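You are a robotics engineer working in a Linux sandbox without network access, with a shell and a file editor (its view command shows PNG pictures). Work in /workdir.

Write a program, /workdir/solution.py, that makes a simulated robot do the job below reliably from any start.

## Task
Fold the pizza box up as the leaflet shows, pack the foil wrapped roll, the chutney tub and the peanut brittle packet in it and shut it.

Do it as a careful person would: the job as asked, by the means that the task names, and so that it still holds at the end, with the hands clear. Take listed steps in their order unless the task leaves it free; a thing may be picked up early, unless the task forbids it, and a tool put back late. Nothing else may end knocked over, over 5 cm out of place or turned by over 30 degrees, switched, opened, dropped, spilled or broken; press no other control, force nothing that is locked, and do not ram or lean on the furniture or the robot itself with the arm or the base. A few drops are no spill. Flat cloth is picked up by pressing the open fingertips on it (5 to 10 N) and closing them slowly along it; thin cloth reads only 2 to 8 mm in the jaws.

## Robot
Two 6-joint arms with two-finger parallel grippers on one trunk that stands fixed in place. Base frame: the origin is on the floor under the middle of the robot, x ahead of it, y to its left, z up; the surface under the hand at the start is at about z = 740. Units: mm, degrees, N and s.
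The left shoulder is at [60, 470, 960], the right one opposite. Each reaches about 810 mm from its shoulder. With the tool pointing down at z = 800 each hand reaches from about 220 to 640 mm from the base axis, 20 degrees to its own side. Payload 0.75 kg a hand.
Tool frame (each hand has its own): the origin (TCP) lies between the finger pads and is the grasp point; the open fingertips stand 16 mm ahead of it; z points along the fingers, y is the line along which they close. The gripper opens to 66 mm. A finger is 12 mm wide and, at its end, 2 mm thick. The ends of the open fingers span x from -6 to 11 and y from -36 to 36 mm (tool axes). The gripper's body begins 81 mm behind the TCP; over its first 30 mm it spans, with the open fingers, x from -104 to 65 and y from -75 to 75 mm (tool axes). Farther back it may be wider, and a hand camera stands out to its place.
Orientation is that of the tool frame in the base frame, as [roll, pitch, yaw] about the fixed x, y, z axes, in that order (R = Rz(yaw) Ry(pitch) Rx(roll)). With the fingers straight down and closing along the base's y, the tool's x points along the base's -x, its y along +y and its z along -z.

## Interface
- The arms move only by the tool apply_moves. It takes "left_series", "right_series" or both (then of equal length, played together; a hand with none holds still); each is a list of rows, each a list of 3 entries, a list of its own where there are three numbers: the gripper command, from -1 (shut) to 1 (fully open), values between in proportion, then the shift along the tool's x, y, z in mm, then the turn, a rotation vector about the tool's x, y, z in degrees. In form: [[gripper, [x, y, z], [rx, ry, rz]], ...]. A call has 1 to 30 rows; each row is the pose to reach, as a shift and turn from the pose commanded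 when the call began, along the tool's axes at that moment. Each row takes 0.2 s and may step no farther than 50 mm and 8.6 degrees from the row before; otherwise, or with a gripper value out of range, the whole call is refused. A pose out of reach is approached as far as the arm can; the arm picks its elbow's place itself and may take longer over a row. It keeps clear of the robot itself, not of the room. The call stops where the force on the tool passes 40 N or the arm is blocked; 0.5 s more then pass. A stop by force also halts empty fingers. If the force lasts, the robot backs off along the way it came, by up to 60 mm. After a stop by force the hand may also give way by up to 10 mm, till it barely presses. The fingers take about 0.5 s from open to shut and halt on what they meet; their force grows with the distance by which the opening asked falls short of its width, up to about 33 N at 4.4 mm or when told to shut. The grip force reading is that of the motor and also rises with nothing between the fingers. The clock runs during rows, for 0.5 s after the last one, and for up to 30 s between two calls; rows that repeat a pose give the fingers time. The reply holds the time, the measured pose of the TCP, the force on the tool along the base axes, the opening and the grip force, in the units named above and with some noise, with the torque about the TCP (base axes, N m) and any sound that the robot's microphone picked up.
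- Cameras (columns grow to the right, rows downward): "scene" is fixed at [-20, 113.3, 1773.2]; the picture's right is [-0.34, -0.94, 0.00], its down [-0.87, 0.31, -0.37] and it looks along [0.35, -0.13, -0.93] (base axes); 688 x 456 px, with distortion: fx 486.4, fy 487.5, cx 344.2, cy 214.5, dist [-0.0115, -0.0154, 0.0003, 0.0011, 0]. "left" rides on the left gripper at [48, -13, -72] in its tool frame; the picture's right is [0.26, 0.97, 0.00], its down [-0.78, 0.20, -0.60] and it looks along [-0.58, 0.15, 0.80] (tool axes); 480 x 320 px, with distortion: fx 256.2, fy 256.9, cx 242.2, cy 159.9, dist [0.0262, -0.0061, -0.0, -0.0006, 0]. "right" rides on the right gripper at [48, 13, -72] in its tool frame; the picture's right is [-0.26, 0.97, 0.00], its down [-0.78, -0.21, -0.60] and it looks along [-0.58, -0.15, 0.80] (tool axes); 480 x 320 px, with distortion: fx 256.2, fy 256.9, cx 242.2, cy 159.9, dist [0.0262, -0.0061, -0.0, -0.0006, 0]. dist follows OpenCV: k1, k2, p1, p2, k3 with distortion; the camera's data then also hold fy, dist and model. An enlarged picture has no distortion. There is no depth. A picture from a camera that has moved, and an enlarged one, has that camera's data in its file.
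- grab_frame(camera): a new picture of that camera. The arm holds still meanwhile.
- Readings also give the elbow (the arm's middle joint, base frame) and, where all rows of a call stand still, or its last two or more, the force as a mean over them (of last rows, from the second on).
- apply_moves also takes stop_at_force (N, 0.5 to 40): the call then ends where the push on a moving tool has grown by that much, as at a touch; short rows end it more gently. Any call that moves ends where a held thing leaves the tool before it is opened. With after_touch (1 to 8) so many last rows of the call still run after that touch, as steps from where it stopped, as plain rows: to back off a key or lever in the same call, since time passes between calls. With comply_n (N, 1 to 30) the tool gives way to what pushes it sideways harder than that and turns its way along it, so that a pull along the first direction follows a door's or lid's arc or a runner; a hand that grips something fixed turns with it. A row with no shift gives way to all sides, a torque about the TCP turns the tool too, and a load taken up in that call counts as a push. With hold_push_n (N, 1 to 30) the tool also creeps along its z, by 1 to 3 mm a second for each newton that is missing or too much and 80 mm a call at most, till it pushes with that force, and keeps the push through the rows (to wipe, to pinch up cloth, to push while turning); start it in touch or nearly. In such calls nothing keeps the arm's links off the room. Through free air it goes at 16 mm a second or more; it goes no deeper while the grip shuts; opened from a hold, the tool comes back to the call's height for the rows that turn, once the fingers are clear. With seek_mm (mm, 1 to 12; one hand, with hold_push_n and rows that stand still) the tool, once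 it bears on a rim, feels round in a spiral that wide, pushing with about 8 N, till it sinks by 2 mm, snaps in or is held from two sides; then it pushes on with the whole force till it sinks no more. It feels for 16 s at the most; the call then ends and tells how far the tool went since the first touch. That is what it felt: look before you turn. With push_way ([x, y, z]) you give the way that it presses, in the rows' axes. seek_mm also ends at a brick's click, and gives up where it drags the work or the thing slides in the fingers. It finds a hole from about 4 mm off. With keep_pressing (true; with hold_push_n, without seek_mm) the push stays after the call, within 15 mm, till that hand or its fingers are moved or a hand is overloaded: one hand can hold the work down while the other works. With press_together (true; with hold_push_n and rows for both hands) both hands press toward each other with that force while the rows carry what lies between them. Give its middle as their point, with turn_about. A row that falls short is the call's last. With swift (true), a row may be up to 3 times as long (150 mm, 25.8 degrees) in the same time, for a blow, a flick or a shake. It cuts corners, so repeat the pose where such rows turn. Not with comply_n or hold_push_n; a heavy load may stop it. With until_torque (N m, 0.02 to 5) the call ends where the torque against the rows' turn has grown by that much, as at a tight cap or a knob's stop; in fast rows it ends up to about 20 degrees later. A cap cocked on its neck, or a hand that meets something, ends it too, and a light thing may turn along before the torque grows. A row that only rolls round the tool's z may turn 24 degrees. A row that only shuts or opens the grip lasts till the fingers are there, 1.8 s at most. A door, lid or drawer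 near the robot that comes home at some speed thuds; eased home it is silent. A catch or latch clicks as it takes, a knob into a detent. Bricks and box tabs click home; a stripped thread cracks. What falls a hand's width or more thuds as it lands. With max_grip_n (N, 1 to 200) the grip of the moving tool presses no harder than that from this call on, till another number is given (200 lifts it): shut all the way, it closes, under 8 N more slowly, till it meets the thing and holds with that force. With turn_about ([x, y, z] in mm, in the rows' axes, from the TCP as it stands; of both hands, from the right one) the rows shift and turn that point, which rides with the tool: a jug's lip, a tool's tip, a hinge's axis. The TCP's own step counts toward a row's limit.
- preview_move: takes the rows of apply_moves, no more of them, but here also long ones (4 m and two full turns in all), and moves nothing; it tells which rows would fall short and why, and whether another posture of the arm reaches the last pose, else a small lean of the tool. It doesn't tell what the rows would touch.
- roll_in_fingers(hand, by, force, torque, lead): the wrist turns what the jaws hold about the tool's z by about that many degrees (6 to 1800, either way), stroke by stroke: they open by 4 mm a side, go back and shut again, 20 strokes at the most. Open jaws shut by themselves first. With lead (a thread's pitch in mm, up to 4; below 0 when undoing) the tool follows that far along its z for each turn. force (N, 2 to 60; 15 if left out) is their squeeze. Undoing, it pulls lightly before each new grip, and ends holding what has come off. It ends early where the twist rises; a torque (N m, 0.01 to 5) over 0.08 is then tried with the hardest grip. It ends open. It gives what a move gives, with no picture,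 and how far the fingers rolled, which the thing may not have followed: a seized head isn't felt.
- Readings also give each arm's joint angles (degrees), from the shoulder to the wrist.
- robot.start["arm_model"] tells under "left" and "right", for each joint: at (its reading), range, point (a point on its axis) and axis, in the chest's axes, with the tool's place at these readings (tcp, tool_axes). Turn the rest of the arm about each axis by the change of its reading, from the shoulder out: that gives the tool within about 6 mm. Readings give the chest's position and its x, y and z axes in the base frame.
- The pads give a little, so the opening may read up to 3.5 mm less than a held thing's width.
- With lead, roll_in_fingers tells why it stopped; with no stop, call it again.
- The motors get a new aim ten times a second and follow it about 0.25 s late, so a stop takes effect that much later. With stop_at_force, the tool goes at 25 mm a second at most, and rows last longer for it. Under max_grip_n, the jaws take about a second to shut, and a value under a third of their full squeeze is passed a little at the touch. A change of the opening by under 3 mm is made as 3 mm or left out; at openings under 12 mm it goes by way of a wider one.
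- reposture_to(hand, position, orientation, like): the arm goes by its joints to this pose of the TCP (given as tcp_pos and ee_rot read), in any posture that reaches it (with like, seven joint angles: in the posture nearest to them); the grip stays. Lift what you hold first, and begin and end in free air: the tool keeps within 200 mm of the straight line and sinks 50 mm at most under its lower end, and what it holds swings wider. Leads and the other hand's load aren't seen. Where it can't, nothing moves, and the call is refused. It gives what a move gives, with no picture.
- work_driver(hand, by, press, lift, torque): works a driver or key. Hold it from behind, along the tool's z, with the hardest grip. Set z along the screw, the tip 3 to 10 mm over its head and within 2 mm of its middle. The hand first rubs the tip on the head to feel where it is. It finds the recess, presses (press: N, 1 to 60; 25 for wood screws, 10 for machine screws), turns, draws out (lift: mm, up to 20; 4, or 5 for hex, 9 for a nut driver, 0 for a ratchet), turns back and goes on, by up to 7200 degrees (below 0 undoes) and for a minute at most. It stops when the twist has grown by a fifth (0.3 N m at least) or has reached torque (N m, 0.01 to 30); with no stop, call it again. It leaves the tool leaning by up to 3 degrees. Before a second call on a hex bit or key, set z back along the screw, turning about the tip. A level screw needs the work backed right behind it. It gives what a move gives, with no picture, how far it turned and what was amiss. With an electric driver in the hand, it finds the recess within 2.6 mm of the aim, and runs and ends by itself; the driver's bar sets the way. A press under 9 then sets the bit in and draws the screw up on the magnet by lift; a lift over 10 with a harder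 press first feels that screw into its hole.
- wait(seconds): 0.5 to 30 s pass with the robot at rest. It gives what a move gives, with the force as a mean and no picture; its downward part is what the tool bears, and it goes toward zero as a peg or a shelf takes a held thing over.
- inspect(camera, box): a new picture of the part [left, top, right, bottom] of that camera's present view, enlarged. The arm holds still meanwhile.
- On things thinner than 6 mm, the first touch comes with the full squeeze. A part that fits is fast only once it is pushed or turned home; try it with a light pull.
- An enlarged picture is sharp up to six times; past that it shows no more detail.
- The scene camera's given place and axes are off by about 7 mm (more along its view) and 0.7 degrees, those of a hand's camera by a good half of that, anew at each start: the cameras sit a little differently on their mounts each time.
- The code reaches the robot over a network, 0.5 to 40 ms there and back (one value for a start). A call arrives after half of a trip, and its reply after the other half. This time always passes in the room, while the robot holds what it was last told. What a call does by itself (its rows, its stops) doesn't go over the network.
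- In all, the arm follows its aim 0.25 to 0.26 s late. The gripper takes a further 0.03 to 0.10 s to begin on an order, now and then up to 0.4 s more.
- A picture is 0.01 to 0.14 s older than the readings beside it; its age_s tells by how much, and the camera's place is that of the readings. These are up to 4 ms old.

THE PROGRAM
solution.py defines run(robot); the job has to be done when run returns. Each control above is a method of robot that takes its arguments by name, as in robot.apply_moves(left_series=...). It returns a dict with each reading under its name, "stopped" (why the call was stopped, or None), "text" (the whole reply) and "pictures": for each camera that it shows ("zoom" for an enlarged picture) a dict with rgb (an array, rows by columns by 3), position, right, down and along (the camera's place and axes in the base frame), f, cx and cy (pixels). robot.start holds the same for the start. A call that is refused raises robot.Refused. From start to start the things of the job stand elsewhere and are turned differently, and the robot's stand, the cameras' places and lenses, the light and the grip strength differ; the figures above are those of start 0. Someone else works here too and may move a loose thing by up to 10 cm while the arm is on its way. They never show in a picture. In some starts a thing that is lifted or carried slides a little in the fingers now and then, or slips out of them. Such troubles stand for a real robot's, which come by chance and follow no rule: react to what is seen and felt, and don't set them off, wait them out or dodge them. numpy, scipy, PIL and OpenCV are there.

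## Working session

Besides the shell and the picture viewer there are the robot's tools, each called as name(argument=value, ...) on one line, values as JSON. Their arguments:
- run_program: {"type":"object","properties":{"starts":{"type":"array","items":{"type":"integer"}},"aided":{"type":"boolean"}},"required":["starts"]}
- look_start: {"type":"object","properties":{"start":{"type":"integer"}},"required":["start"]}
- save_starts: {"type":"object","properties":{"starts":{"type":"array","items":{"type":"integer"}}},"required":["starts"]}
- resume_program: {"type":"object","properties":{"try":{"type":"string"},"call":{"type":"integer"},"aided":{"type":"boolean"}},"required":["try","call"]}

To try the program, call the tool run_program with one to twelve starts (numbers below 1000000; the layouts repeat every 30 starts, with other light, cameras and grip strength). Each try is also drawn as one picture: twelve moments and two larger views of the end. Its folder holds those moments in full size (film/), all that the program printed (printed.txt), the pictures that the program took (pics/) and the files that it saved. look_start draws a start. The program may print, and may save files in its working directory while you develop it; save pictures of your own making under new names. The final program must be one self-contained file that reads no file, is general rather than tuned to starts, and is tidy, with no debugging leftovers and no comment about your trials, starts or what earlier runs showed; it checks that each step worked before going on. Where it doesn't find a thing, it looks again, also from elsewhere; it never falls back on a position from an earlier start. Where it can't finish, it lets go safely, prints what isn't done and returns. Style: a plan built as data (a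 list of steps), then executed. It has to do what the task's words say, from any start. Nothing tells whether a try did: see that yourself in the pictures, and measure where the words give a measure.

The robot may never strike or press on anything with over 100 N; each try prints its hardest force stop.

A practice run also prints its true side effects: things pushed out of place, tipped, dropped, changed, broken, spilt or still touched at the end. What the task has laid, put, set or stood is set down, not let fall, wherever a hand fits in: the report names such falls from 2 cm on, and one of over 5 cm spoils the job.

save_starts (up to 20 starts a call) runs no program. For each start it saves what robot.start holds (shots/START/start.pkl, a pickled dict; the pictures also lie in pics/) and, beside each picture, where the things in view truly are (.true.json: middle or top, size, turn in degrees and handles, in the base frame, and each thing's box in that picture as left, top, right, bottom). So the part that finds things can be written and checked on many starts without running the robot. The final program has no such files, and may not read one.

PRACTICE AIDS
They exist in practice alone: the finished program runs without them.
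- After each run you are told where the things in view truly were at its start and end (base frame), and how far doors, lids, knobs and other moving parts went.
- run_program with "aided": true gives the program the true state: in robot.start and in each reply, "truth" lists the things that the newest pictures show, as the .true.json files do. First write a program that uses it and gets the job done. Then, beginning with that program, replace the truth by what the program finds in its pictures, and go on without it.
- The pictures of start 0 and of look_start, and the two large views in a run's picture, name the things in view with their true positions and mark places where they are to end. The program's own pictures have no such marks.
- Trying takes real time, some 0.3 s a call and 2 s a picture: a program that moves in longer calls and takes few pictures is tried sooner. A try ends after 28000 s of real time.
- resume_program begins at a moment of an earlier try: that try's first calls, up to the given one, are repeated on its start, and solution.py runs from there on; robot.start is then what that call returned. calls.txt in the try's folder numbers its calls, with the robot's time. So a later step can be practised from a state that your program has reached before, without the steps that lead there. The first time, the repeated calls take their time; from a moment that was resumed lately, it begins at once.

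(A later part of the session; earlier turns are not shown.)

```bash
cd /workdir && cat src/a_geom.py src/b_vision.py
```

```text
import re
from collections import namedtuple
from itertools import product

import cv2
import numpy as np
from scipy.ndimage import map_coordinates
from scipy.spatial import cKDTree
from scipy.spatial.transform import Rotation

TABLE = 740.0
CARD = 2.8
HANDS = ("left", "right")
TIP = np.array([2.5, 0.0, 16.0])      # middle of the shut fingertips, tool frame
JAW = 66.0


class Trouble(Exception):
    """A step cannot be finished."""


class OutOfReach(Trouble):
    """An arm falls short of a pose. `remedy` is the way in which the work had better be shifted."""

    def __init__(self, text, remedy):
        super().__init__(text)
        self.remedy = remedy


# ---------------------------------------------------------------- poses

def vec(*a):
    return np.array(a, float)


def unit(v):
    return np.asarray(v, float) / np.linalg.norm(v)


def rodrigues(v):
    return cv2.Rodrigues(np.asarray(v, float))[0]


def rotvec(R):
    return Rotation.from_matrix(R).as_rotvec()


def spin(axis, degrees):
    return rodrigues(np.radians(degrees) * unit(axis))


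def pose(p=(0, 0, 0), R=np.eye(3)):
    T = np.eye(4)
    T[:3, :3], T[:3, 3] = R, p
    return T


def nudge(x):
    """Pose from a shift and a rotation vector."""
    return pose(x[:3], rodrigues(x[3:6]))


def hinge(point, axis, degrees):
    R = spin(axis, degrees)
    return pose(point - R @ point, R)


def apply(T, P):
    return np.asarray(P, float) @ T[:3, :3].T + T[:3, 3]


def aim(along, camera_side):
    """Tool axes with the fingers pointing `along` and the hand's camera toward `camera_side`."""
    z = unit(along)
    x = unit(camera_side - z * (z @ camera_side))
    return np.c_[x, np.cross(z, x), z]


def blend(A, B, t):
    turn = rodrigues(t * rotvec(A[:3, :3].T @ B[:3, :3]))
    return pose(A[:3, 3] + t * (B[:3, 3] - A[:3, 3]), A[:3, :3] @ turn)


def gap(A, B):
    """Distance (mm) and angle (degrees) between two poses."""
    return np.linalg.norm(A[:3, 3] - B[:3, 3]), np.degrees(np.linalg.norm(rotvec(A[:3, :3].T @ B[:3, :3])))


X, Y, Z = np.eye(3)
DOWN = aim(-Z, -X)
inv = np.linalg.inv


# ---------------------------------------------------------------- the blank
# Box frame: origin under the middle of the floor panel, y toward the front wall, z up.

def both_halves(half):
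    return half + [(-x, y) for x, y in half[::-1]]


def make_panels():
    """name -> (parent, point on the crease, crease axis, outline when flat)"""
    panels = {
        "floor": (None, None, None, both_halves([(81.5, -86.5), (81.5, 86.5)])),
        "front": ("floor", (0, 86.5), X, both_halves([(81.5, 86.5), (82.7, 93), (82.7, 137.6)])),
        "top": ("front", (0, 137.6), X, both_halves([(78.5, 137.6), (78.5, 144.3)])),
        "inner": ("top", (0, 144.3), X, both_halves(
            [(78.5, 144.3), (75.5, 192), (62, 192), (60, 195), (30, 195), (28, 192)])),
        "back": ("floor", (0, -86.5), -X, both_halves([(81, -137.7), (81, -86.5)])),
        "lid": ("back", (0, -137.7), -X, both_halves([(77, -300), (77, -137.7)])),
        "flap": ("lid", (0, -300), -X, both_halves([(60, -343), (71.5, -300)])),
    }
    side = [(81.5, -83.2), (132, -83.2), (132, 83.2), (81.5, 83.2)]
    ear = [(84.7, 83.2), (130.2, 83.2), (130.2, 121), (120.2, 142), (84.7, 142)]
    wing = [(77, -293), (119.6, -277), (119.6, -191), (111, -175), (101, -160), (92, -150.5), (84, -145.5), (77, -144)]
    for s, name in SIDES.items():
        def put(points, sy=1):
            return [(s * x, sy * y) for x, y in points][::s * sy]
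        panels[name + " side"] = ("floor", (s * 81.5, 0), -s * Y, put(side))
        panels[name + " front ear"] = (name + " side", (0, 83.2), X, put(ear))
        panels[name + " back ear"] = (name + " side", (0, -83.2), -X, put(ear, -1))
        panels[name + " wing"] = ("lid", (s * 77, 0), -s * Y, put(wing))
    return panels


SIDES = {1: "far", -1: "near"}
PANELS = make_panels()
CREASES = list(PANELS)[1:]
SLOTS = [[(s * x, y) for x, y in [(26.5, 77), (26.5, 81.5), (63, 81.5), (63, 77)]][::s] for s in SIDES]


def panel_poses(angles):
    """Where each flat panel has gone, in the box frame, at these crease angles."""
    poses = {"floor": np.eye(4)}
    for name in CREASES:
        parent, point, axis, _ = PANELS[name]
        poses[name] = poses[parent] @ hinge(vec(*point, CARD / 2), axis, angles.get(name, 0.0))
    return poses


def carried_by(name, crease):
    return name is not None and (name == crease or carried_by(PANELS[name][0], crease))


def sample_edges():
    points, tangents, owners = [], [], []
    for i, (name, panel) in enumerate(PANELS.items()):
        for outline in [panel[3]] + (SLOTS if name == "floor" else []):
            outline = np.array(outline, float)
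            for a, b in zip(outline, np.roll(outline, -1, 0)):
                n = max(1, int(np.linalg.norm(b - a) / 1.5))
                for z in (0, CARD):
                    points += [[*(a + (k + 0.5) / n * (b - a)), z] for k in range(n)]
                    tangents += [[*unit(b - a), 0]] * n
                    owners += [i] * n
    return np.array(points), np.array(tangents), np.array(owners)


EDGE_POINTS, EDGE_TANGENTS, EDGE_OWNERS = sample_edges()
CARRIED = np.array([[carried_by(name, crease) for crease in CREASES] for name in PANELS])


# ---------------------------------------------------------------- the arms

class Chain:
    """Kinematics of one arm; joint angles in degrees."""
    USED = [0, 1, 3, 4, 5, 6]
    GIVE = vec(0.2, 0.15, 0.1, 0.57, 0.33, 0.5)             # degrees per N m
    FRICTION = vec(0.13, 0.12, 0.19, 0.19, 0.18, 0.15)      # degrees
    FRICTION_PER_LOAD = vec(0, 0.095, 0.07, 0, 0, 0)

    def __init__(self, model, chest):
        def pick(key):
            return np.array(model[key], float)[self.USED]
        self.zero, self.range = pick("at"), pick("range")
        self.points = pick("point") + chest
        self.axes = np.array([unit(a) for a in pick("axis")])
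        self.tool = pose(model["tcp"] + chest, Rotation.from_matrix(np.transpose(model["tool_axes"])).as_matrix())

    def forward(self, q):
        """Tool pose, and a point on and the direction of each joint axis."""
        T, points, axes = np.eye(4), [], []
        for point, axis, angle in zip(self.points, self.axes, q - self.zero):
            points.append(apply(T, point))
            axes.append(T[:3, :3] @ axis)
            T = T @ hinge(point, axis, angle)
        return T @ self.tool, np.array(points), np.array(axes)

    def solve(self, goal, q):
        """Joint angles near q that reach the goal, or None."""
        q = np.array(q, float)
        for _ in range(40):
            T, points, axes = self.forward(q)
            miss = np.r_[goal[:3, 3] - T[:3, 3], 200 * cv2.Rodrigues(goal[:3, :3] @ T[:3, :3].T)[0].ravel()]
            if np.linalg.norm(miss) < 0.05:
                return q
            J = np.r_[np.cross(axes, T[:3, 3] - points).T, 200 * axes.T]
            step = np.linalg.solve(J.T @ J + 10 * np.eye(6), J.T @ miss)
            q += np.degrees(step * min(1, 0.3 / np.abs(step).max()))
        return None

    def lag(self, q, push):
        """Degrees by which each joint gives under the arm's weight and a push (N) of the fingertips,
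        and by which friction holds it back."""
        T, points, axes = self.forward(q)
        loads = [(points[1:3].mean(0), -7.8 * Z), (points[2:4].mean(0), -4.9 * Z), (points[3:5].mean(0), -3.9 * Z),
                 (points[4] + 100 * T[:3, 2], -6.6 * Z), (apply(T, TIP), -push)]
        torque = vec(*(sum(np.cross(at - points[j], force) @ axes[j] for at, force in loads[max(j - 1, 0):]) / 1000
                       for j in range(6)))
        return self.GIVE * torque, self.FRICTION + self.FRICTION_PER_LOAD * np.abs(torque)

    def natural(self, goal):
        """A first guess at the elbow-up posture for a goal."""
        reach = apply(goal, (0, 0, -200)) - self.points[1]
        start = self.points[4] - self.points[1]
        swing = np.degrees(np.arctan2(np.cross(start, reach)[2], start[:2] @ reach[:2])) * self.axes[0][2]
        q = vec(self.zero[0] + swing, 30, 85, 0, 65, 0)
        T, _, axes = self.forward(q)
        q[5] = np.degrees(np.arctan2(np.cross(T[:3, 0], goal[:3, 0]) @ axes[5], T[:3, 0] @ goal[:3, 0]))
        return q

    def margin(self, q):
        """Degrees left to the nearest joint limit or to a straight elbow."""
        if q is None:
            return -90.0
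        return min((q - self.range[:, 0]).min(), (self.range[:, 1] - q).min(), q[2] - 20)


# ---------------------------------------------------------------- pictures

def sample(image, uv):
    return map_coordinates(image, uv.T[::-1], order=1, mode="nearest")


def is_table(warmth, green, light):
    return (warmth < 0.2) & (light > -0.8)


def is_card(warmth, green, light):
    return (warmth > 0.6) & (warmth < 1.4) & (green < 0.17) & (light > -1.1)


def is_yellow(warmth, green, light):
    return (warmth > 1.0) & (green > 0.17)


def is_green(warmth, green, light):
    return (warmth < 1.0) & (green > 0.27) & (light > -0.45)


def is_pale(warmth, green, light):
    return (warmth > 0.24) & (warmth < 0.62) & (np.abs(green) < 0.15) & (light > -0.35)


ROOM = np.array([[140.0, 780.0], [-800.0, 600.0]])      # x and y range of the maps


def cells(points, step):
    """Column and row of points in a map."""
    return ((np.asarray(points)[..., :2] - ROOM[:, 0]) / step)[..., ::-1]


def places(mask, step):
    return np.argwhere(mask) * step + ROOM[:, 0]


def disc(radius):
    return cv2.getStructuringElement(cv2.MORPH_ELLIPSE, (2 * int(radius) + 1,) * 2)


def blobs(mask, opening, closing):
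    """The filled patches of a mask, as contours."""
    mask = cv2.morphologyEx(mask.astype(np.uint8), cv2.MORPH_CLOSE, disc(closing))
    mask = cv2.morphologyEx(mask, cv2.MORPH_OPEN, disc(opening))
    return cv2.findContours(mask, cv2.RETR_EXTERNAL, cv2.CHAIN_APPROX_NONE)[0]


class View:
    """One picture with its camera's data. Colours are taken as log ratios to the table's blue, which is free of the
    camera's cast; edge points are kept undistorted, about the picture's centre."""

    def __init__(self, camera, picture):
        self.camera, self.rgb, self.f = camera, picture["rgb"], picture["f"]
        self.K = np.array([[self.f, 0, picture["cx"]], [0, picture.get("fy", self.f), picture["cy"]], [0, 0, 1.0]])
        self.dist = np.array(picture.get("dist", np.zeros(5)), float)
        axes = np.c_[picture["right"], picture["down"], picture["along"]]
        self.given = pose(picture["position"], Rotation.from_matrix(axes).as_matrix())
        self.smooth = cv2.GaussianBlur(self.rgb.astype(np.float32), (0, 0), 0.7) + 8
        red, green, blue = np.log(self.smooth).transpose(2, 0, 1)
        tones = np.dstack([red - blue, green - (red + blue) / 2, green])
        lit = tones[green > np.percentile(green, 80) - 0.7]
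        table = np.median(lit[lit[:, 0] < np.percentile(lit[:, 0], 3) + 0.15], axis=0)
        self.tones = tones - table
        self.tint = self.smooth[..., 0] - self.smooth[..., 2] * np.exp(table[0] + 0.4)
        self.q = self.width = self.outline = None

    def ideal(self, uv):
        if not len(uv):
            return np.zeros((0, 2))
        return cv2.undistortPoints(np.asarray(uv, float).reshape(-1, 1, 2), self.K, self.dist).reshape(-1, 2) * self.f

    def pixels(self, in_camera):
        points = np.asarray(in_camera, float).reshape(-1, 1, 3)
        return cv2.projectPoints(points, np.zeros(3), np.zeros(3), self.K, self.dist)[0].reshape(-1, 2)

    def card_outline(self):
        """Points where brown card borders on the blue table, with outward normals."""
        tint, found = self.tint, []
        for across, (a, b) in enumerate(((tint[:-1], tint[1:]), (tint[:, :-1], tint[:, 1:]))):
            v, u = np.nonzero(a * b < 0)
            t = a[v, u] / (a[v, u] - b[v, u])
            found.append(np.c_[u + t * across, v + t * (1 - across)])
        uv = np.vstack(found)
        gy, gx = np.gradient(cv2.GaussianBlur(np.clip(self.tones[..., 0], 0, 0.8), (0, 0), 1.2))
        n = -np.c_[sample(gx, uv), sample(gy, uv)]
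        n /= np.linalg.norm(n, axis=1)[:, None] + 1e-9

        def tones(depth):
            return [sample(tone, uv - depth * n) for tone in self.tones.transpose(2, 0, 1)]

        good = (is_card(*tones(2)) | is_card(*tones(3.5))) & (is_table(*tones(-2)) | is_table(*tones(-3.5)))
        good &= ~is_yellow(*tones(5))
        return self.ideal(uv[good]), n[good]

    def from_above(self, eye, height, step):
        """The tones on a level plane, as maps over x and y; not-a-number where the picture doesn't reach."""
        x, y = np.meshgrid(*(np.arange(low, high, step) for low, high in ROOM), indexing="ij")
        P = apply(inv(eye), np.dstack([x, y, np.full(x.shape, height)]))
        xy = P[..., :2] / np.maximum(P[..., 2:], 1)
        r2 = np.square(xy).sum(2, keepdims=True)
        uv = xy * (1 + self.dist[0] * r2 + self.dist[1] * r2 ** 2) * np.diag(self.K)[:2] + self.K[:2, 2]
        uv = np.where(r2 < 2, uv, -9).astype(np.float32)
        maps = cv2.remap(self.tones, uv, None, cv2.INTER_LINEAR, borderValue=(np.nan,) * 3)
        return maps.transpose(2, 0, 1)

    def dark_outline(self):
        """Points where something black borders on anything lighter, with outward normals."""
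        light = self.smooth.sum(2)
        level = np.log(light)
        v, u = np.nonzero(cv2.Canny(np.clip((level - 3) * 60, 0, 255).astype(np.uint8), 25, 60, L2gradient=True))
        gy, gx = np.gradient(level)
        uv, n = np.c_[u, v].astype(float), np.c_[gx[v, u], gy[v, u]]
        n /= np.linalg.norm(n, axis=1)[:, None] + 1e-9
        dark, bright = sample(light, uv - 4 * n), sample(light, uv + 4 * n)
        good = (bright > 1.6 * dark) & (dark < 0.5 * np.percentile(light, 85))
        uv, n, half = uv[good], n[good], (dark + bright)[good] / 2
        for _ in range(3):
            slope = np.maximum(sample(light, uv + n / 2) - sample(light, uv - n / 2), 1)
            uv = uv + n * np.clip((half - sample(light, uv)) / slope, -1, 1)[:, None]
        return self.ideal(uv), n


def project_edges(points, tangents, f):
    """Ideal pixels and picture normals of edge points given in the camera's frame."""
    xy = points[:, :2] / np.maximum(points[:, 2:], 1)
    way = tangents[:, :2] - xy * tangents[:, 2:]
    way /= np.linalg.norm(way, axis=1)[:, None] + 1e-9
    return xy * f, np.c_[way[:, 1], -way[:, 0]]


def finger_edges(width):
    """Points and tangents along the outline of both fingertips, tool frame."""
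    points, tangents = [], []
    for s in (1, -1):
        y = width / 2 + 0.1
        for a, b in (((7.2, y + 2.86, 16), (13.5, y + 14.9, -14)), ((-1.5, y, 16), (6.5, y, 16)),
                     ((-2.3, y, 16), (-14.5, y + 3.5, -19))):
            a, b = vec(*a) * (1, s, 1), vec(*b) * (1, s, 1)
            points += [a + t * (b - a) for t in np.linspace(0.08, 0.92, 25)]
            tangents += [b - a] * 25
    return np.array(points), np.array(tangents)


def placed_edges(poses, which=slice(None)):
    T = np.array(list(poses.values()))[EDGE_OWNERS[which]]
    points = np.einsum("nij,nj->ni", T[:, :3, :3], EDGE_POINTS[which]) + T[:, :3, 3]
    return points, np.einsum("nij,nj->ni", T[:, :3, :3], EDGE_TANGENTS[which])


def silhouette(view, poses):
    """Edge points on the box's outer outline: indices, ideal pixels, outward normals. Poses: camera frame."""
    points, tangents = placed_edges(poses)
    xy, n = project_edges(points, tangents, view.f)
    border = 80
    origin = view.K[:2, 2] + border
    mask = np.zeros([2 * (size + 2 * border) for size in view.rgb.shape[:2]], np.uint8)

    def corners(name, outline, heights):
        P = apply(poses[name], [(x, y, z) for z in heights for x, y in outline])
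        return ((P[:, :2] / np.maximum(P[:, 2:], 10) * view.f + origin) * 32).clip(-1e7, 1e7).astype(np.int32)

    for name, panel in PANELS.items():
        if name == "inner":
            for z in (0, CARD / 2, CARD):
                cv2.fillPoly(mask, [corners(name, panel[3], [z])], 1, shift=4)
        else:
            cv2.fillConvexPoly(mask, cv2.convexHull(corners(name, panel[3], (0, CARD))), 1, shift=4)
        for slot in SLOTS if name == "floor" else ():
            cv2.fillConvexPoly(mask, corners(name, slot, [CARD / 2]), 0, shift=4)

    def bare(p):
        u, v = np.round((p + origin) * 2).clip(-1, 1e6).astype(int).T
        inside = (u >= 0) & (v >= 0) & (u < mask.shape[1]) & (v < mask.shape[0])
        return inside & (mask[v * inside, u * inside] == 0)

    ahead, behind = bare(xy + n), bare(xy - n)
    which = np.nonzero((ahead != behind) & (points[:, 2] > 15))[0]
    return which, xy[which], np.where(ahead[:, None], n, -n)[which]


def pair(xy, n, other_xy, other_n, radius):
    """For each edge point the nearest like-facing other one, and whether it is near enough."""
    weight = 2 * radius + 3
    far, nearest = cKDTree(np.c_[other_xy, weight * other_n]).query(np.c_[xy, weight * n])
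    return nearest, far < 2.5 * radius + 3


def pixel_slopes(points, n, f):
    """How far an edge moves along its normal for each mm that its point moves in the camera's frame."""
    return np.c_[n, -(n * points[:, :2]).sum(1) / points[:, 2]] * f / points[:, 2:]


class Belief:
    """Joint estimate, with covariance, of the arms' and cameras' errors, the box's pose and its crease angles."""
    JOINTS = {"left": slice(0, 6), "right": slice(6, 12)}
    FOOT = {"left": slice(12, 18), "right": slice(18, 24)}
    MOUNT = {"left": slice(24, 30), "right": slice(30, 36), "scene": slice(36, 42)}
    BOX = slice(42, 48)
    FOLDS = slice(48, 48 + len(CREASES))
    JITTER = slice(FOLDS.stop, FOLDS.stop + 6)

    def __init__(self, chains):
        self.chains = chains
        self.x = np.zeros(self.JITTER.stop)
        joints, foot = [1.0, 1.0, 1.2, 2.5, 2.5, 2.5], [1.5] * 3 + [0.003] * 3
        mount, scene = [3, 3, 4] + [0.005] * 3, [6, 6, 12] + [0.012] * 3
        spread = joints * 2 + foot * 2 + mount * 2 + scene + [1] * 6 + [0.1] * len(CREASES) + [1] * 6
        self.P = np.diag(np.square(spread))

    def reset(self, part, value, spread):
        """Forget what is known about a part of the state and start it anew."""
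        self.x[part] = value
        self.P[part, :] = 0
        self.P[:, part] = 0
        self.P[part, part] = np.diag(np.square(np.broadcast_to(spread, self.x[part].shape)))

    def put(self, box):
        """The box should have come to this pose."""
        self.reset(self.BOX, [*box[:3, 3], 0, 0, np.arctan2(box[1, 0], box[0, 0])], [10, 10, 0.2, 1e-3, 1e-3, 0.05])

    def loosen(self, shift, turn):
        """The box may have slid on the table."""
        self.P[self.BOX, self.BOX] += np.diag(np.square([shift, shift, 0, 0, 0, np.radians(turn)]))

    def expect(self, crease, angle, spread):
        i = self.FOLDS.start + CREASES.index(crease)
        self.reset(slice(i, i + 1), angle, spread)

    @property
    def box(self):
        b = self.x[self.BOX]
        return pose(b[:3], rodrigues([b[3], b[4], 0]) @ rodrigues(b[5] * Z))

    @property
    def angles(self):
        return dict(zip(CREASES, self.x[self.FOLDS]))

    def outline(self):
        poses = panel_poses(self.angles)
        return np.vstack([apply(self.box @ poses[name], [(x, y, 0) for x, y in PANELS[name][3]]) for name in PANELS])

    def doubt(self, crease):
        i = self.FOLDS.start + CREASES.index(crease)
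        return np.sqrt(self.P[i, i])

    def foot(self, hand):
        shoulder = pose(self.chains[hand].points[1])
        return shoulder @ nudge(self.x[self.FOOT[hand]]) @ inv(shoulder)

    def correction(self, hand, q):
        """Turns a pose as read at joint readings q into the true one."""
        chain = self.chains[hand]
        return self.foot(hand) @ chain.forward(q + self.x[self.JOINTS[hand]])[0] @ inv(chain.forward(q)[0])

    def joints_for(self, hand, goal, q):
        """Joint readings near q at which the tool truly stands at the goal, or None."""
        offsets = self.x[self.JOINTS[hand]]
        true = self.chains[hand].solve(inv(self.foot(hand)) @ goal, q + offsets)
        return None if true is None else true - offsets

    def eye(self, view):
        """True pose of the camera that took a picture."""
        T = view.given @ nudge(self.x[self.MOUNT[view.camera]]) @ nudge(self.x[self.JITTER])
        return T if view.camera == "scene" else self.correction(view.camera, view.q) @ T

    def eye_slopes(self, view):
        """Shift and turn of the camera, in its own axes, for each entry of the state."""
        G = np.zeros((6, len(self.x)))
        G[:, self.MOUNT[view.camera]] = G[:, self.JITTER] = np.eye(6)
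        if view.camera != "scene":
            T = self.eye(view)
            _, points, axes = self.chains[view.camera].forward(view.q)
            back = np.kron(np.eye(2), T[:3, :3].T)
            G[:, self.JOINTS[view.camera]] = back @ np.radians(np.c_[np.cross(axes, T[:3, 3] - points), axes]).T
            lever = np.cross(np.eye(3), T[:3, 3] - points[1]).T
            G[:, self.FOOT[view.camera]] = back @ np.block([[np.eye(3), lever], [np.zeros((3, 3)), np.eye(3)]])
        return G

    def refine(self, measure, radii):
        """Robust Gauss-Newton update; measure(radius) gives misses (px), their slopes and their noise."""
        x0, prior, H = self.x.copy(), inv(self.P), None
        for radius in radii:
            miss, J, noise = measure(radius)
            if len(miss) < 12:
                self.x = x0
                return np.zeros(0)
            w = 1 / (1 + (2 * miss / radius) ** 2) / np.maximum(noise, 2 * radius) ** 2
            H = J.T @ (J * w[:, None]) + prior
            self.x = self.x - np.linalg.solve(H, J.T @ (w * miss) + prior @ (self.x - x0))
        self.P = inv(H)
        return miss

    def see_fingers(self, view, tool):
        """Learn how a hand's camera sits on its mount from its own fingertips. `tool` is the pose as read."""
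        seen, facing = view.dark_outline()
        if len(seen) < 50:
            return 0.0
        points, tangents = finger_edges(view.width)
        middles = np.c_[np.full(len(points), 2), np.sign(points[:, 1]) * (view.width / 2 + 3), np.zeros(len(points))]

        def measure(radius):
            T = inv(view.given @ nudge(self.x[self.MOUNT[view.camera]])) @ tool
            P = apply(T, points)
            xy, n = project_edges(P, tangents @ T[:3, :3].T, view.f)
            n *= np.sign(((xy - project_edges(apply(T, middles), P, view.f)[0]) * n).sum(1))[:, None]
            nearest, good = pair(xy, n, seen, facing, radius)
            slopes = pixel_slopes(P, n, view.f)
            J = np.zeros((len(P), len(self.x)))
            J[:, self.MOUNT[view.camera]] = -np.c_[slopes, np.cross(P, slopes)]
            return ((xy - seen[nearest]) * n).sum(1)[good], J[good], 3.0

        return np.sum(np.abs(self.refine(measure, (25, 15, 10, 6, 4, 2, 1.5, 1.5))) < 0.8) / len(points)

    def find_box(self, view, turns):
        """Look for the box all over the table, turned by any of these angles; start anew there if it has moved."""
        step, size, eye = 4.0, 110, self.eye(view)
        tones = view.from_above(eye, TABLE, step)
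        evidence = is_card(*tones).astype(np.float32) - is_table(*tones)
        poses, found = panel_poses(self.angles), []
        for turn in turns:
            box, stencil = self.box @ pose(R=spin(Z, turn)), np.zeros((2 * size + 1,) * 2, np.uint8)
            for name, panel in PANELS.items():
                P = apply(box @ poses[name], [(x, y, CARD) for x, y in panel[3]]) - eye[:3, 3]
                P = P * (TABLE - eye[2, 3]) / P[:, 2:] + eye[:3, 3] - box[:3, 3]
                cv2.fillPoly(stencil, [np.round(16 * (P[:, 1::-1] / step + size)).astype(np.int32)], 1, shift=4)
            weights = 2.0 * stencil - cv2.dilate(stencil, disc(5))
            score = cv2.filter2D(evidence, -1, weights, borderType=cv2.BORDER_CONSTANT) / np.abs(weights).sum()
            found.append((score.max(), *places(score == score.max(), step)[0], turn))
            if turn == 0:
                here = sample(cv2.dilate(score, disc(2)), cells([box[:3, 3]], step))[0]
        best, x, y, turn = max(found)
        if best > here + 0.02:
            self.put(pose((x, y, TABLE), self.box[:3, :3] @ spin(Z, turn)))
        return best

    def near_box(self, view, seen, facing):
        """Those edge points whose rays pass near the box."""
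        eye, corners = inv(self.box) @ self.eye(view), apply(inv(self.box), self.outline())
        rays = np.c_[seen / view.f, np.ones(len(seen))] @ eye[:3, :3].T
        near = np.zeros(len(seen), bool)
        for height in np.linspace(0, corners[:, 2].max(), 4):
            P = eye[:3, 3] + rays * (height - eye[2, 3]) / np.minimum(rays[:, 2:], -1e-3)
            near |= np.all((P > corners.min(0) - 50) & (P < corners.max(0) + 50), axis=1)
        return seen[near], facing[near]

    def see_box(self, view, reach):
        """Fit the box to a picture, searching `reach` mm wide. Gives the share of the outline that fits."""
        view.outline = view.outline or self.near_box(view, *view.card_outline())
        seen, facing = view.outline
        if len(seen) < 30:
            return 0.0
        self.reset(self.JITTER, 0, [0.01] * 3 + [1e-5] * 3 if view.camera == "scene" else [0.5] * 3 + [0.003] * 3)
        scale = view.f / np.linalg.norm(self.eye(view)[:3, 3] - self.box[:3, 3])
        G = self.eye_slopes(view)

        def measure(radius):
            world = inv(self.eye(view))
            box = world @ self.box
            poses = {name: box @ T for name, T in panel_poses(self.angles).items()}
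            which, xy, n = silhouette(view, poses)
            if len(which) < 12:
                return [], None, None
            nearest, good = pair(seen, facing, xy, n, radius)
            which, xy, n = which[nearest[good]], xy[nearest[good]], n[nearest[good]]
            P = placed_edges(poses, which)[0]
            slopes = pixel_slopes(P, n, view.f)
            J = -np.c_[slopes, np.cross(P, slopes)] @ G
            J[:, self.BOX] = np.c_[slopes @ world[:3, :3], np.cross(P - box[:3, 3], slopes) @ world[:3, :3]]
            for i, crease in enumerate(CREASES):
                _, point, axis, _ = PANELS[crease]
                swing = np.cross(poses[crease][:3, :3] @ axis, P - apply(poses[crease], (*point, CARD / 2)))
                J[:, self.FOLDS.start + i] = np.radians((swing * slopes).sum(1)) * CARRIED[EDGE_OWNERS[which], i]
            return ((xy - seen[good]) * n).sum(1), J, 3.0 * max(1, scale)

        radii = [r for r in reach * scale * 0.7 ** np.arange(14) if r > 1.5] + [1.5] * 3
        miss = self.refine(measure, radii)
        return np.sum(np.abs(miss) < max(1.2, scale)) / len(seen)



# An item: its size, and the colour, height, length and breadth of the patch by which it is known.
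Item = namedtuple("Item", "name size colour level patch")
ROLL = Item("foil wrapped roll", (115, 36, 24), is_pale, 22, (112, 32))
TUB = Item("chutney tub", (50, 50, 24), is_green, 24, (34, 34))
PACKET = Item("peanut brittle packet", (75, 40, 18), is_yellow, 9, (75, 40))
ITEMS = ROLL, TUB, PACKET


def spot(item, view, eye, roughly=False):
    """Pose of an item's foot, its length along x, or None if it is not wholly in the picture.
    Roughly, it may also lie askew or be partly hidden."""
    step, found = 1.5, []
    tones = view.from_above(eye, TABLE + item.level, step)
    mask = item.colour(*tones)
    if item is ROLL:
        mask &= cv2.dilate(cv2.erode(is_green(*tones).astype(np.uint8), disc(2)), disc(11)) == 0
    if item is PACKET:
        glare = (tones[2] > 0.4) & (tones[0] > 0.2)
        mask |= glare & (cv2.dilate(cv2.erode(mask.astype(np.uint8), disc(1)), disc(10)) > 0)
    for contour in blobs(mask, 3 if item is ROLL else 1, 3 if item is TUB else 1):
        m = cv2.moments(contour if item is ROLL else cv2.convexHull(contour))
        if m["m00"] < 50:
            continue
        middle = vec(m["m01"], m["m10"]) / m["m00"] * step + ROOM[:, 0]
        spread = np.array([[m["mu02"], m["mu11"]], [m["mu11"], m["mu20"]]]) / m["m00"] * step ** 2
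        if item is PACKET:
            smear = item.size[2] * (middle - eye[:2, 3]) / (eye[2, 3] - TABLE)
            spread -= np.outer(smear, smear) / 8
        sizes, axes = np.linalg.eigh(spread)
        sizes = np.sqrt(np.abs(sizes[::-1]) * (16 if item is TUB else 12)) + step
        misfit = np.max(np.abs(sizes - item.patch) / (5 + 0.08 * np.array(item.patch)))
        if misfit < 3 if roughly else misfit < 1 and in_plain_view(contour, tones, 9 if item is TUB else 4):
            found.append((misfit, *middle, np.degrees(np.arctan2(axes[1, 1], axes[0, 1]))))
    if not found:
        return None
    _, x, y, turn = min(found)
    return pose((x, y, TABLE), spin(Z, 0 if item is TUB else turn))


def in_plain_view(contour, tones, distance):
    """Whether a patch lies on table or card, with no arm or picture's edge across it."""
    patch = cv2.drawContours(np.zeros(tones[0].shape, np.uint8), [contour], 0, 1, -1)
    around = tones[:, cv2.dilate(patch, disc(distance + 2)) > cv2.dilate(patch, disc(distance))]
    return np.mean((around[0] < 0.22) | (around[0] > 0.58) | (around[1] > 0.15)) > 0.8


def leaflet_points(view, eye):
    """Where the leaflet hides the table."""
    step = 4.0
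    tones = view.from_above(eye, TABLE, step)
    mask = np.zeros(tones[0].shape, np.uint8)
    for contour in blobs(is_pale(*tones) & (tones[2] > 0.2), 2, 1):
        if cv2.contourArea(contour) * step ** 2 > 8000:
            cv2.drawContours(mask, [contour], 0, 1)
    points = places(mask, step)
    return points[points[:, 0] > 400]
```

```bash
cd /workdir && cat src/c_motion.py && cat src/dev.py
```

```text
# ---------------------------------------------------------------- the robot

# A waypoint: tool pose, jaw opening, push of the fingertips (N); None keeps what was.
To = namedtuple("To", "pose jaw push by_joints", defaults=(None, None, None, False))
FREE = np.zeros(3)
REST = {"left": pose((270, 500, 1000), DOWN), "right": pose((270, -560, 1000), DOWN)}
SIDE = {"left": 1, "right": -1}
OTHER = {"left": "right", "right": "left"}
HULL = np.array([(x, y, z) for xs, ys, zs in (((-20, 20), (-78, 78), (-72, -100)), ((58,), (-25, 25), (-68, -92)),
                                              ((-104,), (-22, 22), (-100, -150)))
                 for x in xs for y in ys for z in zs], float)      # corners of the gripper's body


def finger(R, point, width=0.0, which=0):
    """Tool pose that puts the inner end of one fingertip (which: +1, -1; 0 for the middle) at a point."""
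    return pose(point - R @ (TIP + which * width / 2 * Y), R)


class Arm:
    """What one arm has been told."""

    def __init__(self, chain, q):
        self.chain, self.jaw = chain, JAW
        self.restart(q)
        self.halted(q)

    def restart(self, q):
        """Go on from where the arm stands."""
        self.wanted, self.push, self.way, self.trim = q, FREE, np.zeros(6), np.zeros(6)
        self.aim = q - self.chain.lag(q, FREE)[0]

    def halted(self, q):
        """After a stop the robot commands what holds the arm where it is; that is known only roughly."""
        self.sent, self.rough = self.chain.forward(q - self.chain.lag(q, FREE)[0])[0], True

    def command(self, q, push):
        """The pose to ask for so that the joints come to q in spite of load and friction."""
        give, friction = self.chain.lag(q, push)
        self.way = np.clip(self.way + (q - give - self.aim) / 0.15, -1, 1)
        self.wanted, self.push, self.aim = q, push, q - give
        return self.chain.forward(self.aim + friction * self.way + self.trim)[0]


class Body:
    """The robot, driven in true coordinates."""

    def __init__(self, robot):
        self.robot, self.reply = robot, robot.start
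        chest = np.array(robot.start["chest position"], float)
        self.chains = {h: Chain(robot.start["arm_model"][h], chest) for h in HANDS}
        self.arms = {h: Arm(self.chains[h], self.q(h)) for h in HANDS}
        for hand in HANDS:
            self.confirm(hand)
        self.belief = Belief(self.chains)
        self.overview = View("scene", robot.start["pictures"]["scene"])
        self.leaflet, self.heard = np.zeros((0, 2)), ""

    def q(self, hand):
        return np.array(self.reply[hand + "_joint angles"], float)[Chain.USED]

    def read(self, hand):
        R = Rotation.from_euler("xyz", self.reply[hand + "_ee_rot"], degrees=True).as_matrix()
        return pose(self.reply[hand + "_tcp_pos"], R)

    def tool(self, hand):
        return self.belief.correction(hand, self.q(hand)) @ self.read(hand)

    def goal(self, hand):
        q = self.arms[hand].wanted
        return self.belief.correction(hand, q) @ self.chains[hand].forward(q)[0]

    def width(self, hand):
        return self.reply[hand + "_grip_width"]

    def posture(self, hand, goal):
        """Joint readings for a goal in the elbow-up posture, or None."""
        q = self.belief.joints_for(hand, goal, self.chains[hand].natural(goal))
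        if q is not None:
            q[5] = (q[5] + 180) % 360 - 180
        return q

    def leaflet_foot(self, low, high):
        """The least x that the leaflet takes up between these y."""
        x, y = self.leaflet.T
        return x[(y > low) & (y < high)].min(initial=1000.0)

    def roomy(self, goal):
        """Whether the gripper's body is clear of the table, the robot's plate and shoulders and the leaning leaflet."""
        return all(z > TABLE + 28 and (x > 188 or z > 842) and np.hypot(x - 60, abs(y) - 470) > 140
                   and x < self.leaflet_foot(y - 30, y + 30) + (z - TABLE) / 2 - 10 for x, y, z in apply(goal, HULL))

    def can(self, hand, *goals):
        """Whether the hand can go through these poses."""
        if not all(map(self.roomy, goals)):
            return False
        q = self.posture(hand, goals[0])
        for goal in goals[1:]:
            if self.chains[hand].margin(q) > 4:
                q = self.belief.joints_for(hand, goal, q)
        return self.chains[hand].margin(q) > 4

    def rows(self, hand, path, pace):
        """Waypoints cut into steps of (joint readings, opening, push)."""
        arm, rows = self.arms[hand], []
        here, q, jaw, push = self.goal(hand), arm.wanted, arm.jaw, arm.push
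        for to in path:
            goal, new_jaw, new_push = (old if new is None else new for old, new in zip((here, jaw, push), to))
            far, turn = gap(here, goal)
            far = max(far, np.linalg.norm(new_push - push))
            if to.by_joints:
                arm.trim = np.zeros(6)
                end = self.posture(hand, goal)
                n = 1 if end is None else int(max(far / pace, np.abs(end - q).max() / 5, turn / 5)) + 1
                steps = [end] if end is None else list(np.linspace(q, end, n + 1)[1:])
            else:
                n, steps = int(max(far / pace, turn / min(6, pace / 2))) + 1, []
                for i in range(n):
                    steps.append(q if q is None else self.belief.joints_for(hand, blend(here, goal, (i + 1) / n), q))
                    q = steps[-1]
            if min(map(arm.chain.margin, steps)) < 0:
                raise OutOfReach(f"the {hand} hand cannot reach {goal[:3, 3].round()}", self.homeward(hand, goal))
            shares = np.arange(1, n + 1) / n
            rows += [(step, jaw + (new_jaw - jaw) * t, push + (new_push - push) * t) for step, t in zip(steps, shares)]
            here, q, jaw, push = goal, steps[-1], new_jaw, new_push
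        return rows

    def move(self, paths, pace=30.0, carrying=False, **options):
        """Run the hands' waypoints together. Unless a thing is being carried, card that slips from between the
        fingers is no reason to stop."""
        for h, path in paths.items():
            if path[0].by_joints and self.arms[h].rough:
                self.confirm(h)
        plans = {h: self.rows(h, path, pace) for h, path in paths.items()}
        watch(self, plans)
        still = {h: (arm.sent, arm.jaw) for h, arm in self.arms.items()}
        rows = []
        for i in range(max(map(len, plans.values()))):
            steps = {h: plan[min(i, len(plan) - 1)] for h, plan in plans.items()}
            rows.append({**still, **{h: (self.arms[h].command(q, push), jaw) for h, (q, jaw, push) in steps.items()}})
        hands, slips = list(plans), 0
        while rows:
            rows = self.in_small_steps(rows)
            done = self.send(hands, rows[:30], options)
            stopped = self.reply["stopped"]
            if stopped:
                hands, slips = HANDS, slips + 1
                for h, arm in self.arms.items():
                    arm.halted(self.q(h))
                if carrying or slips > 8 or "left the tool" not in stopped:
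                    for h, arm in self.arms.items():
                        arm.restart(self.q(h))
                    if "out of reach" in stopped:
                        raise OutOfReach(stopped.split(";")[0], X if "robot's body" in stopped else FREE)
                    raise Trouble(stopped.split(";")[0])
            rows = rows[done:]

    def confirm(self, hand):
        """In free air, make the robot's commanded pose exactly the one on record."""
        arm = self.arms[hand]
        turn = Rotation.from_matrix(arm.sent[:3, :3]).as_euler("xyz", degrees=True)
        self.reply = self.robot.reposture_to(hand=hand, position=arm.sent[:3, 3].tolist(), orientation=turn.tolist(),
                                             like=self.reply[hand + "_joint angles"])
        arm.rough = False

    def in_small_steps(self, rows):
        last, steps = {h: arm.sent for h, arm in self.arms.items()}, []
        for row in rows:
            n = int(max(np.max(np.divide(gap(last[h], row[h][0]), (48, 8.3))) for h in HANDS)) + 1
            steps += [{h: (blend(last[h], row[h][0], (k + 1) / n), row[h][1]) for h in HANDS} for k in range(n)]
            last = {h: row[h][0] for h in HANDS}
        return steps

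    def send(self, hands, rows, options):
        """One call of rows; gives how many of them were run."""
        series = {}
        for h in hands:
            arm, series[h + "_series"] = self.arms[h], []
            back = inv(arm.sent)
            for row in rows:
                arm.sent, arm.jaw = row[h]
                step = back @ arm.sent
                grip = float(np.clip(2 * arm.jaw / JAW - 1, -1, 1))
                series[h + "_series"].append([grip, step[:3, 3].tolist(), np.degrees(rotvec(step[:3, :3])).tolist()])
        self.reply = self.robot.apply_moves(**series, **options)
        self.listen()
        short = re.search(r"\w+ hand out of reach.*", self.reply["text"])
        if short and not self.reply["stopped"]:
            self.reply["stopped"] = short[0]
        if not self.reply["stopped"]:
            return len(rows)
        row = re.search(r"row (\d+)", self.reply["stopped"])
        return int(row[1]) - 1 if row else len(rows) - 1

    def go(self, hand, *path, **options):
        self.move({hand: path}, **options)

    def listen(self):
        self.heard += " ".join(re.findall(r"heard:.*", self.reply["text"]))

    def dwell(self, seconds=6.0):
        self.reply = self.robot.wait(seconds=seconds)
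        self.listen()

    def homeward(self, hand, goal):
        return unit((self.chains[hand].points[1] - goal[:3, 3]) * (1, 1, 0))

    def drawn_in(self, hand, goal):
        """A pose shifted toward the shoulder as far as it takes to reach it."""
        options = (pose(shift * self.homeward(hand, goal)) @ goal for shift in range(0, 100, 5))
        return next((T for T in options if self.chains[hand].margin(self.posture(hand, T)) > 1), goal)

    def above(self, hand, goal):
        return self.drawn_in(hand, pose(max(0, TABLE + 160 - goal[2, 3]) * Z) @ goal)

    def reach(self, hand, to, grip=10):
        """Come down to a waypoint from above, with the grip limited to so many N from now on."""
        self.go(hand, To(self.above(hand, to.pose), to.jaw, FREE, True), pace=45, max_grip_n=grip)
        self.go(hand, to)

    def rest(self, *hands):
        """Take the hands up and out of the scene camera's view of the table."""
        paths = {}
        for hand in hands:
            here = self.goal(hand)
            if gap(here, REST[hand])[0] > 30:
                up = self.above(hand, pose(max(0, TABLE + 150 - here[2, 3]) * SIDE[hand] * Y / 2) @ here)
                paths[hand] = To(up, None, FREE), To(REST[hand], JAW, FREE, True)
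        if paths:
            self.move(paths, pace=45)

    def view_from(self, hand, target, R, nearest=200):
        """A picture of a point by a hand's camera, with about these tool axes, from as near as may be; or None."""
        back = np.cross(target - self.chains[hand].points[1], Z)
        for lean, distance in product((0, 12, -12, 24, -24, 36), range(nearest, 400, 30)):
            axes = spin(back, lean) @ R
            goal = pose(target - axes @ (vec(48, 0, -72) + distance * vec(-0.42, 0, 0.91)), axes)
            if goal[2, 3] > TABLE + 95 and self.can(hand, goal):
                try:
                    self.reach(hand, To(goal, JAW))
                except OutOfReach:
                    pass        # the view from where the hand has got to serves as well
                return self.picture(hand)
        return None

    def settle(self, hand, within=1.2, **options):
        """Work against friction until the hand stands at its goal."""
        arm = self.arms[hand]
        for _ in range(3):
            if np.linalg.norm(apply(self.tool(hand), TIP) - apply(self.goal(hand), TIP)) < within:
                break
            miss = np.clip(arm.wanted - self.q(hand), -1.5, 1.5)
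            arm.trim = np.clip(arm.trim + 0.8 * miss, -0.8, 0.8)
            arm.way = np.where(np.abs(miss) > 0.15, np.sign(miss), arm.way)
            self.go(hand, To(), **options)

    def picture(self, camera):
        view = View(camera, self.robot.grab_frame(camera=camera)["pictures"][camera])
        if camera != "scene":
            view.q, view.width = self.q(camera), self.width(camera)
        return view

    def enlarged(self, points, margin=10):
        """An enlarged scene picture that holds these points."""
        uv = self.overview.pixels(apply(inv(self.belief.eye(self.overview)), points))
        size = self.overview.rgb.shape[1::-1]
        box = np.r_[np.clip(uv.min(0) - margin, 0, np.subtract(size, 40)), np.clip(uv.max(0) + margin, 40, size)]
        return View("scene", self.robot.inspect(camera="scene", box=[int(b) for b in box])["pictures"]["zoom"])

# ---- dev helpers
import pickle, os
np.set_printoptions(precision=1,suppress=True,linewidth=200)
TN={'right side':'near side','left side':'far side','front wall':'front','wall top':'top','inner wall':'inner','back wall':'back','lid':'lid','right front ear':'near front ear','left front ear':'far front ear','right back ear':'near back ear','left back ear':'far back ear','left lid wing':'far wing','right lid wing':'near wing','lid flap':'flap'}
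def short(n): return ''.join(w[0] for w in n.split()) if ' ' in n else n
def truth(r):
    t=r.get('truth'); t=t['things'] if isinstance(t,dict) else t
    return {o['name']:o for o in t or []}
LASTA={}; DEV={}
def tru(r):
    T=truth(r); s=''
    if 'pizza box' in T: b=T['pizza box']; s=f"{I(b['centre'])} {(b['yaw'])%360-180:.0f} t{b['tilt']} "
    if s==LASTA.get('box'): s=''
    else: LASTA['box']=s
    for k,v in TN.items():
        if 'pizza box '+k in T and abs(T['pizza box '+k]['now']-LASTA.get(v,0))>1.5: LASTA[v]=T['pizza box '+k]['now']; s+=f"{short(v)}={LASTA[v]:.0f} "
    return s
def LOG(*a):
    with open('log.txt','a') as f: print(*a,file=f)
class Rec:
    def __init__(s,robot): s.robot=robot; s.start=robot.start; s.Refused=robot.Refused; s.calls=[]; s.n=0; s.time=0; s.seen={}
    def __getattr__(s,name):
        def f(**kw):
            r=getattr(s.robot,name)(**kw); s.n+=1; s.time=r.get('time_s') or s.time
            if r.get('truth'): s.seen=truth(r)
            s.calls.append((name,kw,{k:v for k,v in r.items() if k!='pictures'}))
            if r.get('stopped'): LOG('STOP',s.n,r['stopped'][:110])
            extra=[l for l in r['text'].split('\n') if not l.startswith(('left_','right_','chest','time_s','taken','left joints','right joints')) and 'times; it has' not in l and not l.startswith('stop')]
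            if extra: LOG('TEXT',s.n,extra)
            return r
        return f
def est(b):
    x=b.belief.x[Belief.BOX]; return f"est {x[:3]} {np.degrees(x[5]):.1f} "+' '.join(f"{short(k)}={v:.0f}~{b.belief.doubt(k):.0f}" for k,v in b.belief.angles.items() if abs(v)>1)
def overlay(belief,view,k=1):
    im=cv2.resize(view.rgb[...,::-1],None,fx=k,fy=k,interpolation=cv2.INTER_CUBIC); M=inv(belief.eye(view))@belief.box
    for (n,v),T in zip(PANELS.items(),panel_poses(belief.angles).values()):
        for poly in [v[3]]+(SLOTS if n=='floor' else []):
            poly=np.array(poly); P=np.vstack([np.linspace(a,b,12) for a,b in zip(poly,np.roll(poly,-1,0))])
            Q=apply(M@T,np.c_[P,np.full(len(P),CARD)]); ok=(Q[:,2]>10)&(np.linalg.norm(Q[:,:2],axis=1)<1.5*Q[:,2]); uv=(view.pixels(Q)+.5)*k-.5
            for i in range(0,len(P)-1):
                if ok[i] and ok[i+1]: cv2.line(im,tuple((uv[i]*16).astype(int).tolist()),tuple((uv[i+1]*16).astype(int).tolist()),(0,255,0),1,cv2.LINE_AA,4)
    return im
def pack_(o):
    if type(o).__name__ in KL: return ('@',type(o).__name__,pack_({k:v for k,v in o.__dict__.items() if k not in('robot','smooth','tones','tint','outline')}))
    if isinstance(o,dict): return {k:pack_(v) for k,v in o.items() if k!='pictures'}
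    return o
def unpack_(o):
    if isinstance(o,tuple) and len(o)==3 and isinstance(o[0],str) and o[0]=='@': c=globals()[o[1]]; x=c.__new__(c); x.__dict__.update(unpack_(o[2])); return review(x) if o[1]=='View' else x
    if isinstance(o,dict): return {k:unpack_(v) for k,v in o.items()}
    return o
KL=('Body','Folder','Worker','Packer','Arm','Chain','Belief','View')
def save(b,name):
    pickle.dump((pack_(b),b.robot.n),open(name+'.pkl','wb')); LOG('saved',name,'at call',b.robot.n)
def load(robot,path,cls=None):
    d,n=pickle.load(open('/workdir/runs/'+path+'.pkl','rb')); b=unpack_(d); b.robot=robot; robot.n=n
    if cls: b.__class__=cls
    b.outcomes=[]; b.dropped=DEV.get('dropped',getattr(b,'dropped',False)); b.leeway=np.zeros(3)
    for a in b.arms.values(): a.rough=getattr(a,'rough',False)
    return b
def review(v):
    pic=dict(rgb=v.rgb,f=v.f,fy=v.K[1,1],cx=v.K[0,2],cy=v.K[1,2],dist=v.dist,right=v.given[:3,0],down=v.given[:3,1],along=v.given[:3,2],position=v.given[:3,3])
    w=View(v.camera,pic); w.q,w.width=v.q,v.width; return w
class Enough(Exception): pass
def run(robot):
    r=Rec(robot); import time; t=time.time()
    try: main(r)
    except Enough: LOG('enough')
    except Exception:
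        import traceback; LOG('\n'.join(l for l in traceback.format_exc().split('\n') if l.startswith('  File') or not l.startswith(' ')))
    LOG('END sim',r.time,'real %.0f cpu %.0f'%(time.time()-t,time.process_time()))
    pickle.dump(r.calls,open('calls.pkl','wb'))
def job(robot,first=0,last=99,state=None):
    w=load(robot,state,Worker) if state else Worker(robot)
    for i,step in enumerate(PLAN):
        if first<=i<=last:
            t=attempt(w,step)
            if t: LOG('FAILED',step.what,t); print('FAILED',step.what); return w
    LOG('DONE call',robot.n); pickle.dump((pack_(w),robot.n),open(f's{last+1}.pkl','wb')); return w
def begin(b,step):
    i=PLAN.index(step); n=DEV.setdefault('try',{}); n[i]=n.get(i,0)+1
    LOG(f'== {i}.{n[i]} {step.what} (call {b.robot.n}, {b.robot.time:.0f}s)'); pickle.dump((pack_(b),b.robot.n),open(f's{i}'+(f'_{n[i]}' if n[i]>1 else '')+'.pkl','wb'))
    if n[i]>DEV.get('most',9): raise Enough
def note(*a): LOG(*a)
def troubled(b,e): LOG('TROUBLE',b.robot.n,str(e)[:150])
def verr(b):
    T=b.robot.seen; bel=b.belief; x=bel.x[bel.BOX]; s=f'{I(x[:2])},{np.degrees(x[5]):.0f}'
    if 'pizza box' in T: o=T['pizza box']; s+=f" e{I(x[:2]-o['centre'][:2])},{np.degrees(x[5])-(o['yaw']%360-180):.0f}"
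    for k,v in TN.items():
        t=T.get('pizza box '+k,{}).get('now'); a=bel.angles[v]; old=DEV.get('a'+v,(0,0))
        if abs(a-old[0])>2 or t is not None and abs(t-old[1])>2: DEV['a'+v]=(a,old[1] if t is None else t); s+=f" {short(v)}={a:.0f}"+('' if t is None else f'/{t:.0f}')
    return s
def dump(b,name,**k):
    if DEV.get('dump',1): pickle.dump(pack_(dict(k,chains=b.chains,truth=b.robot.seen,after=(b.belief.x,b.belief.P))),open(f'{name}{b.robot.n}.pkl','wb'))
def looked(b,views,before,guesses,results):
    LOG(b.robot.n,'look',' '.join('/'.join('%.0f'%(100*f) for f in r[1]) for r in results),verr(b)); dump(b,'look',views=dict(enumerate(views)),before=before,guesses=guesses)
def calibrated(b,view,before,fit):
    bel=b.belief; h=view.camera; rel=lambda: apply(inv(bel.box)@b.tool(h),TIP); p=rel(); x=bel.x; bel.x=before[0]; d=p-rel(); bel.x=x
    LOG(b.robot.n,'cal',h[0],'%.2f'%fit,I(p),'d',d); dump(b,'cal',views={0:view},before=before)
def spotted(b,item,view,where,seen):
    if view is None: return LOG('no view')
    o=b.robot.seen.get(item.name); yaw=lambda P: np.degrees(np.arctan2(P[1,0],P[0,0]))
    LOG(b.robot.n,'spot',item.name[0],I(where[:2,3]),None if seen is None else f'd{I((seen-where)[:2,3])},{(yaw(seen)-yaw(where)+90)%180-90:.0f}',o and f"true {I(o['centre'])}"); dump(b,'spot',views={0:view},where=where)
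def I(v): return ','.join(str(int(round(x))) for x in v)
def tips(b,h,tag=''):
    if not DEV.get('tips',1): return
    B=inv(b.belief.box); T=B@b.tool(h); w=b.width(h)
    LOG(b.robot.n,tag,h[0],I(apply(T,TIP+w/2*Y)),I(apply(T,TIP-w/2*Y)),'e',I(apply(T,TIP)-apply(B@b.goal(h),TIP)),'w',w,b.reply[h+'_grip_force'],'|',tru(b.reply))
def _boxpts(x0,x1,y0,y1,z0,z1,st=9):
    g=[np.linspace(a,b,max(2,int(abs(b-a)/st)+1)) for a,b in((x0,x1),(y0,y1),(z0,z1))]
    P=np.array(np.meshgrid(*g)).reshape(3,-1).T
    return P[(np.isin(P[:,0],(x0,x1)))|(np.isin(P[:,1],(y0,y1)))|(np.isin(P[:,2],(z0,z1)))]
_HB=np.vstack([_boxpts(-20,20,-78,78,-100,-72),_boxpts(20,60,-25,25,-92,-66),_boxpts(-104,-40,-22,22,-150,-100),_boxpts(-35,35,-35,35,-200,-100)])
def hand_pts(T,w):
    F=[]
    for z in np.arange(16,-73,-8):
        hx=np.interp(z,(-45,16),(27,5)); t=np.interp(z,(-45,16),(21,2.5))
        F+=[(x+2.5*(z>0),s*(w/2+y),z) for s in(1,-1) for x in(-hx,0,hx) for y in(0,t)]
    return apply(T,np.vstack([F,_HB]))
def arm_pts(b,h,q,w):
    T,pts,_=b.chains[h].forward(q); C=b.belief.correction(h,q)
    return hand_pts(C@T,w),np.linspace(pts[2],pts[4],14)
def clear_(b,st):
    (a,fa),(c,fc)=[arm_pts(b,h,*st[h]) for h in HANDS]; ta=cKDTree(a)
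    return min(ta.query(c)[0].min(),ta.query(fc)[0].min()-30,cKDTree(c).query(fa)[0].min()-30)
def watch(b,plans):
    if not DEV.get('watch',1): return
    n=max(map(len,plans.values())); worst=(99,0)
    for i in sorted(set(range(0,n,2))|{n-1}):
        st={h:(a.wanted,a.jaw) for h,a in b.arms.items()}
        st.update({h:p[min(i,len(p)-1)][:2] for h,p in plans.items()})
        if np.linalg.norm(b.chains['left'].forward(st['left'][0])[0][:3,3]-b.chains['right'].forward(st['right'][0])[0][:3,3])<330: worst=min(worst,(clear_(b,st),i))
    if worst[0]<DEV.get('clear',9): LOG('   CLEAR',b.robot.n+1,'%.0f at %d/%d'%(*worst,n))
```

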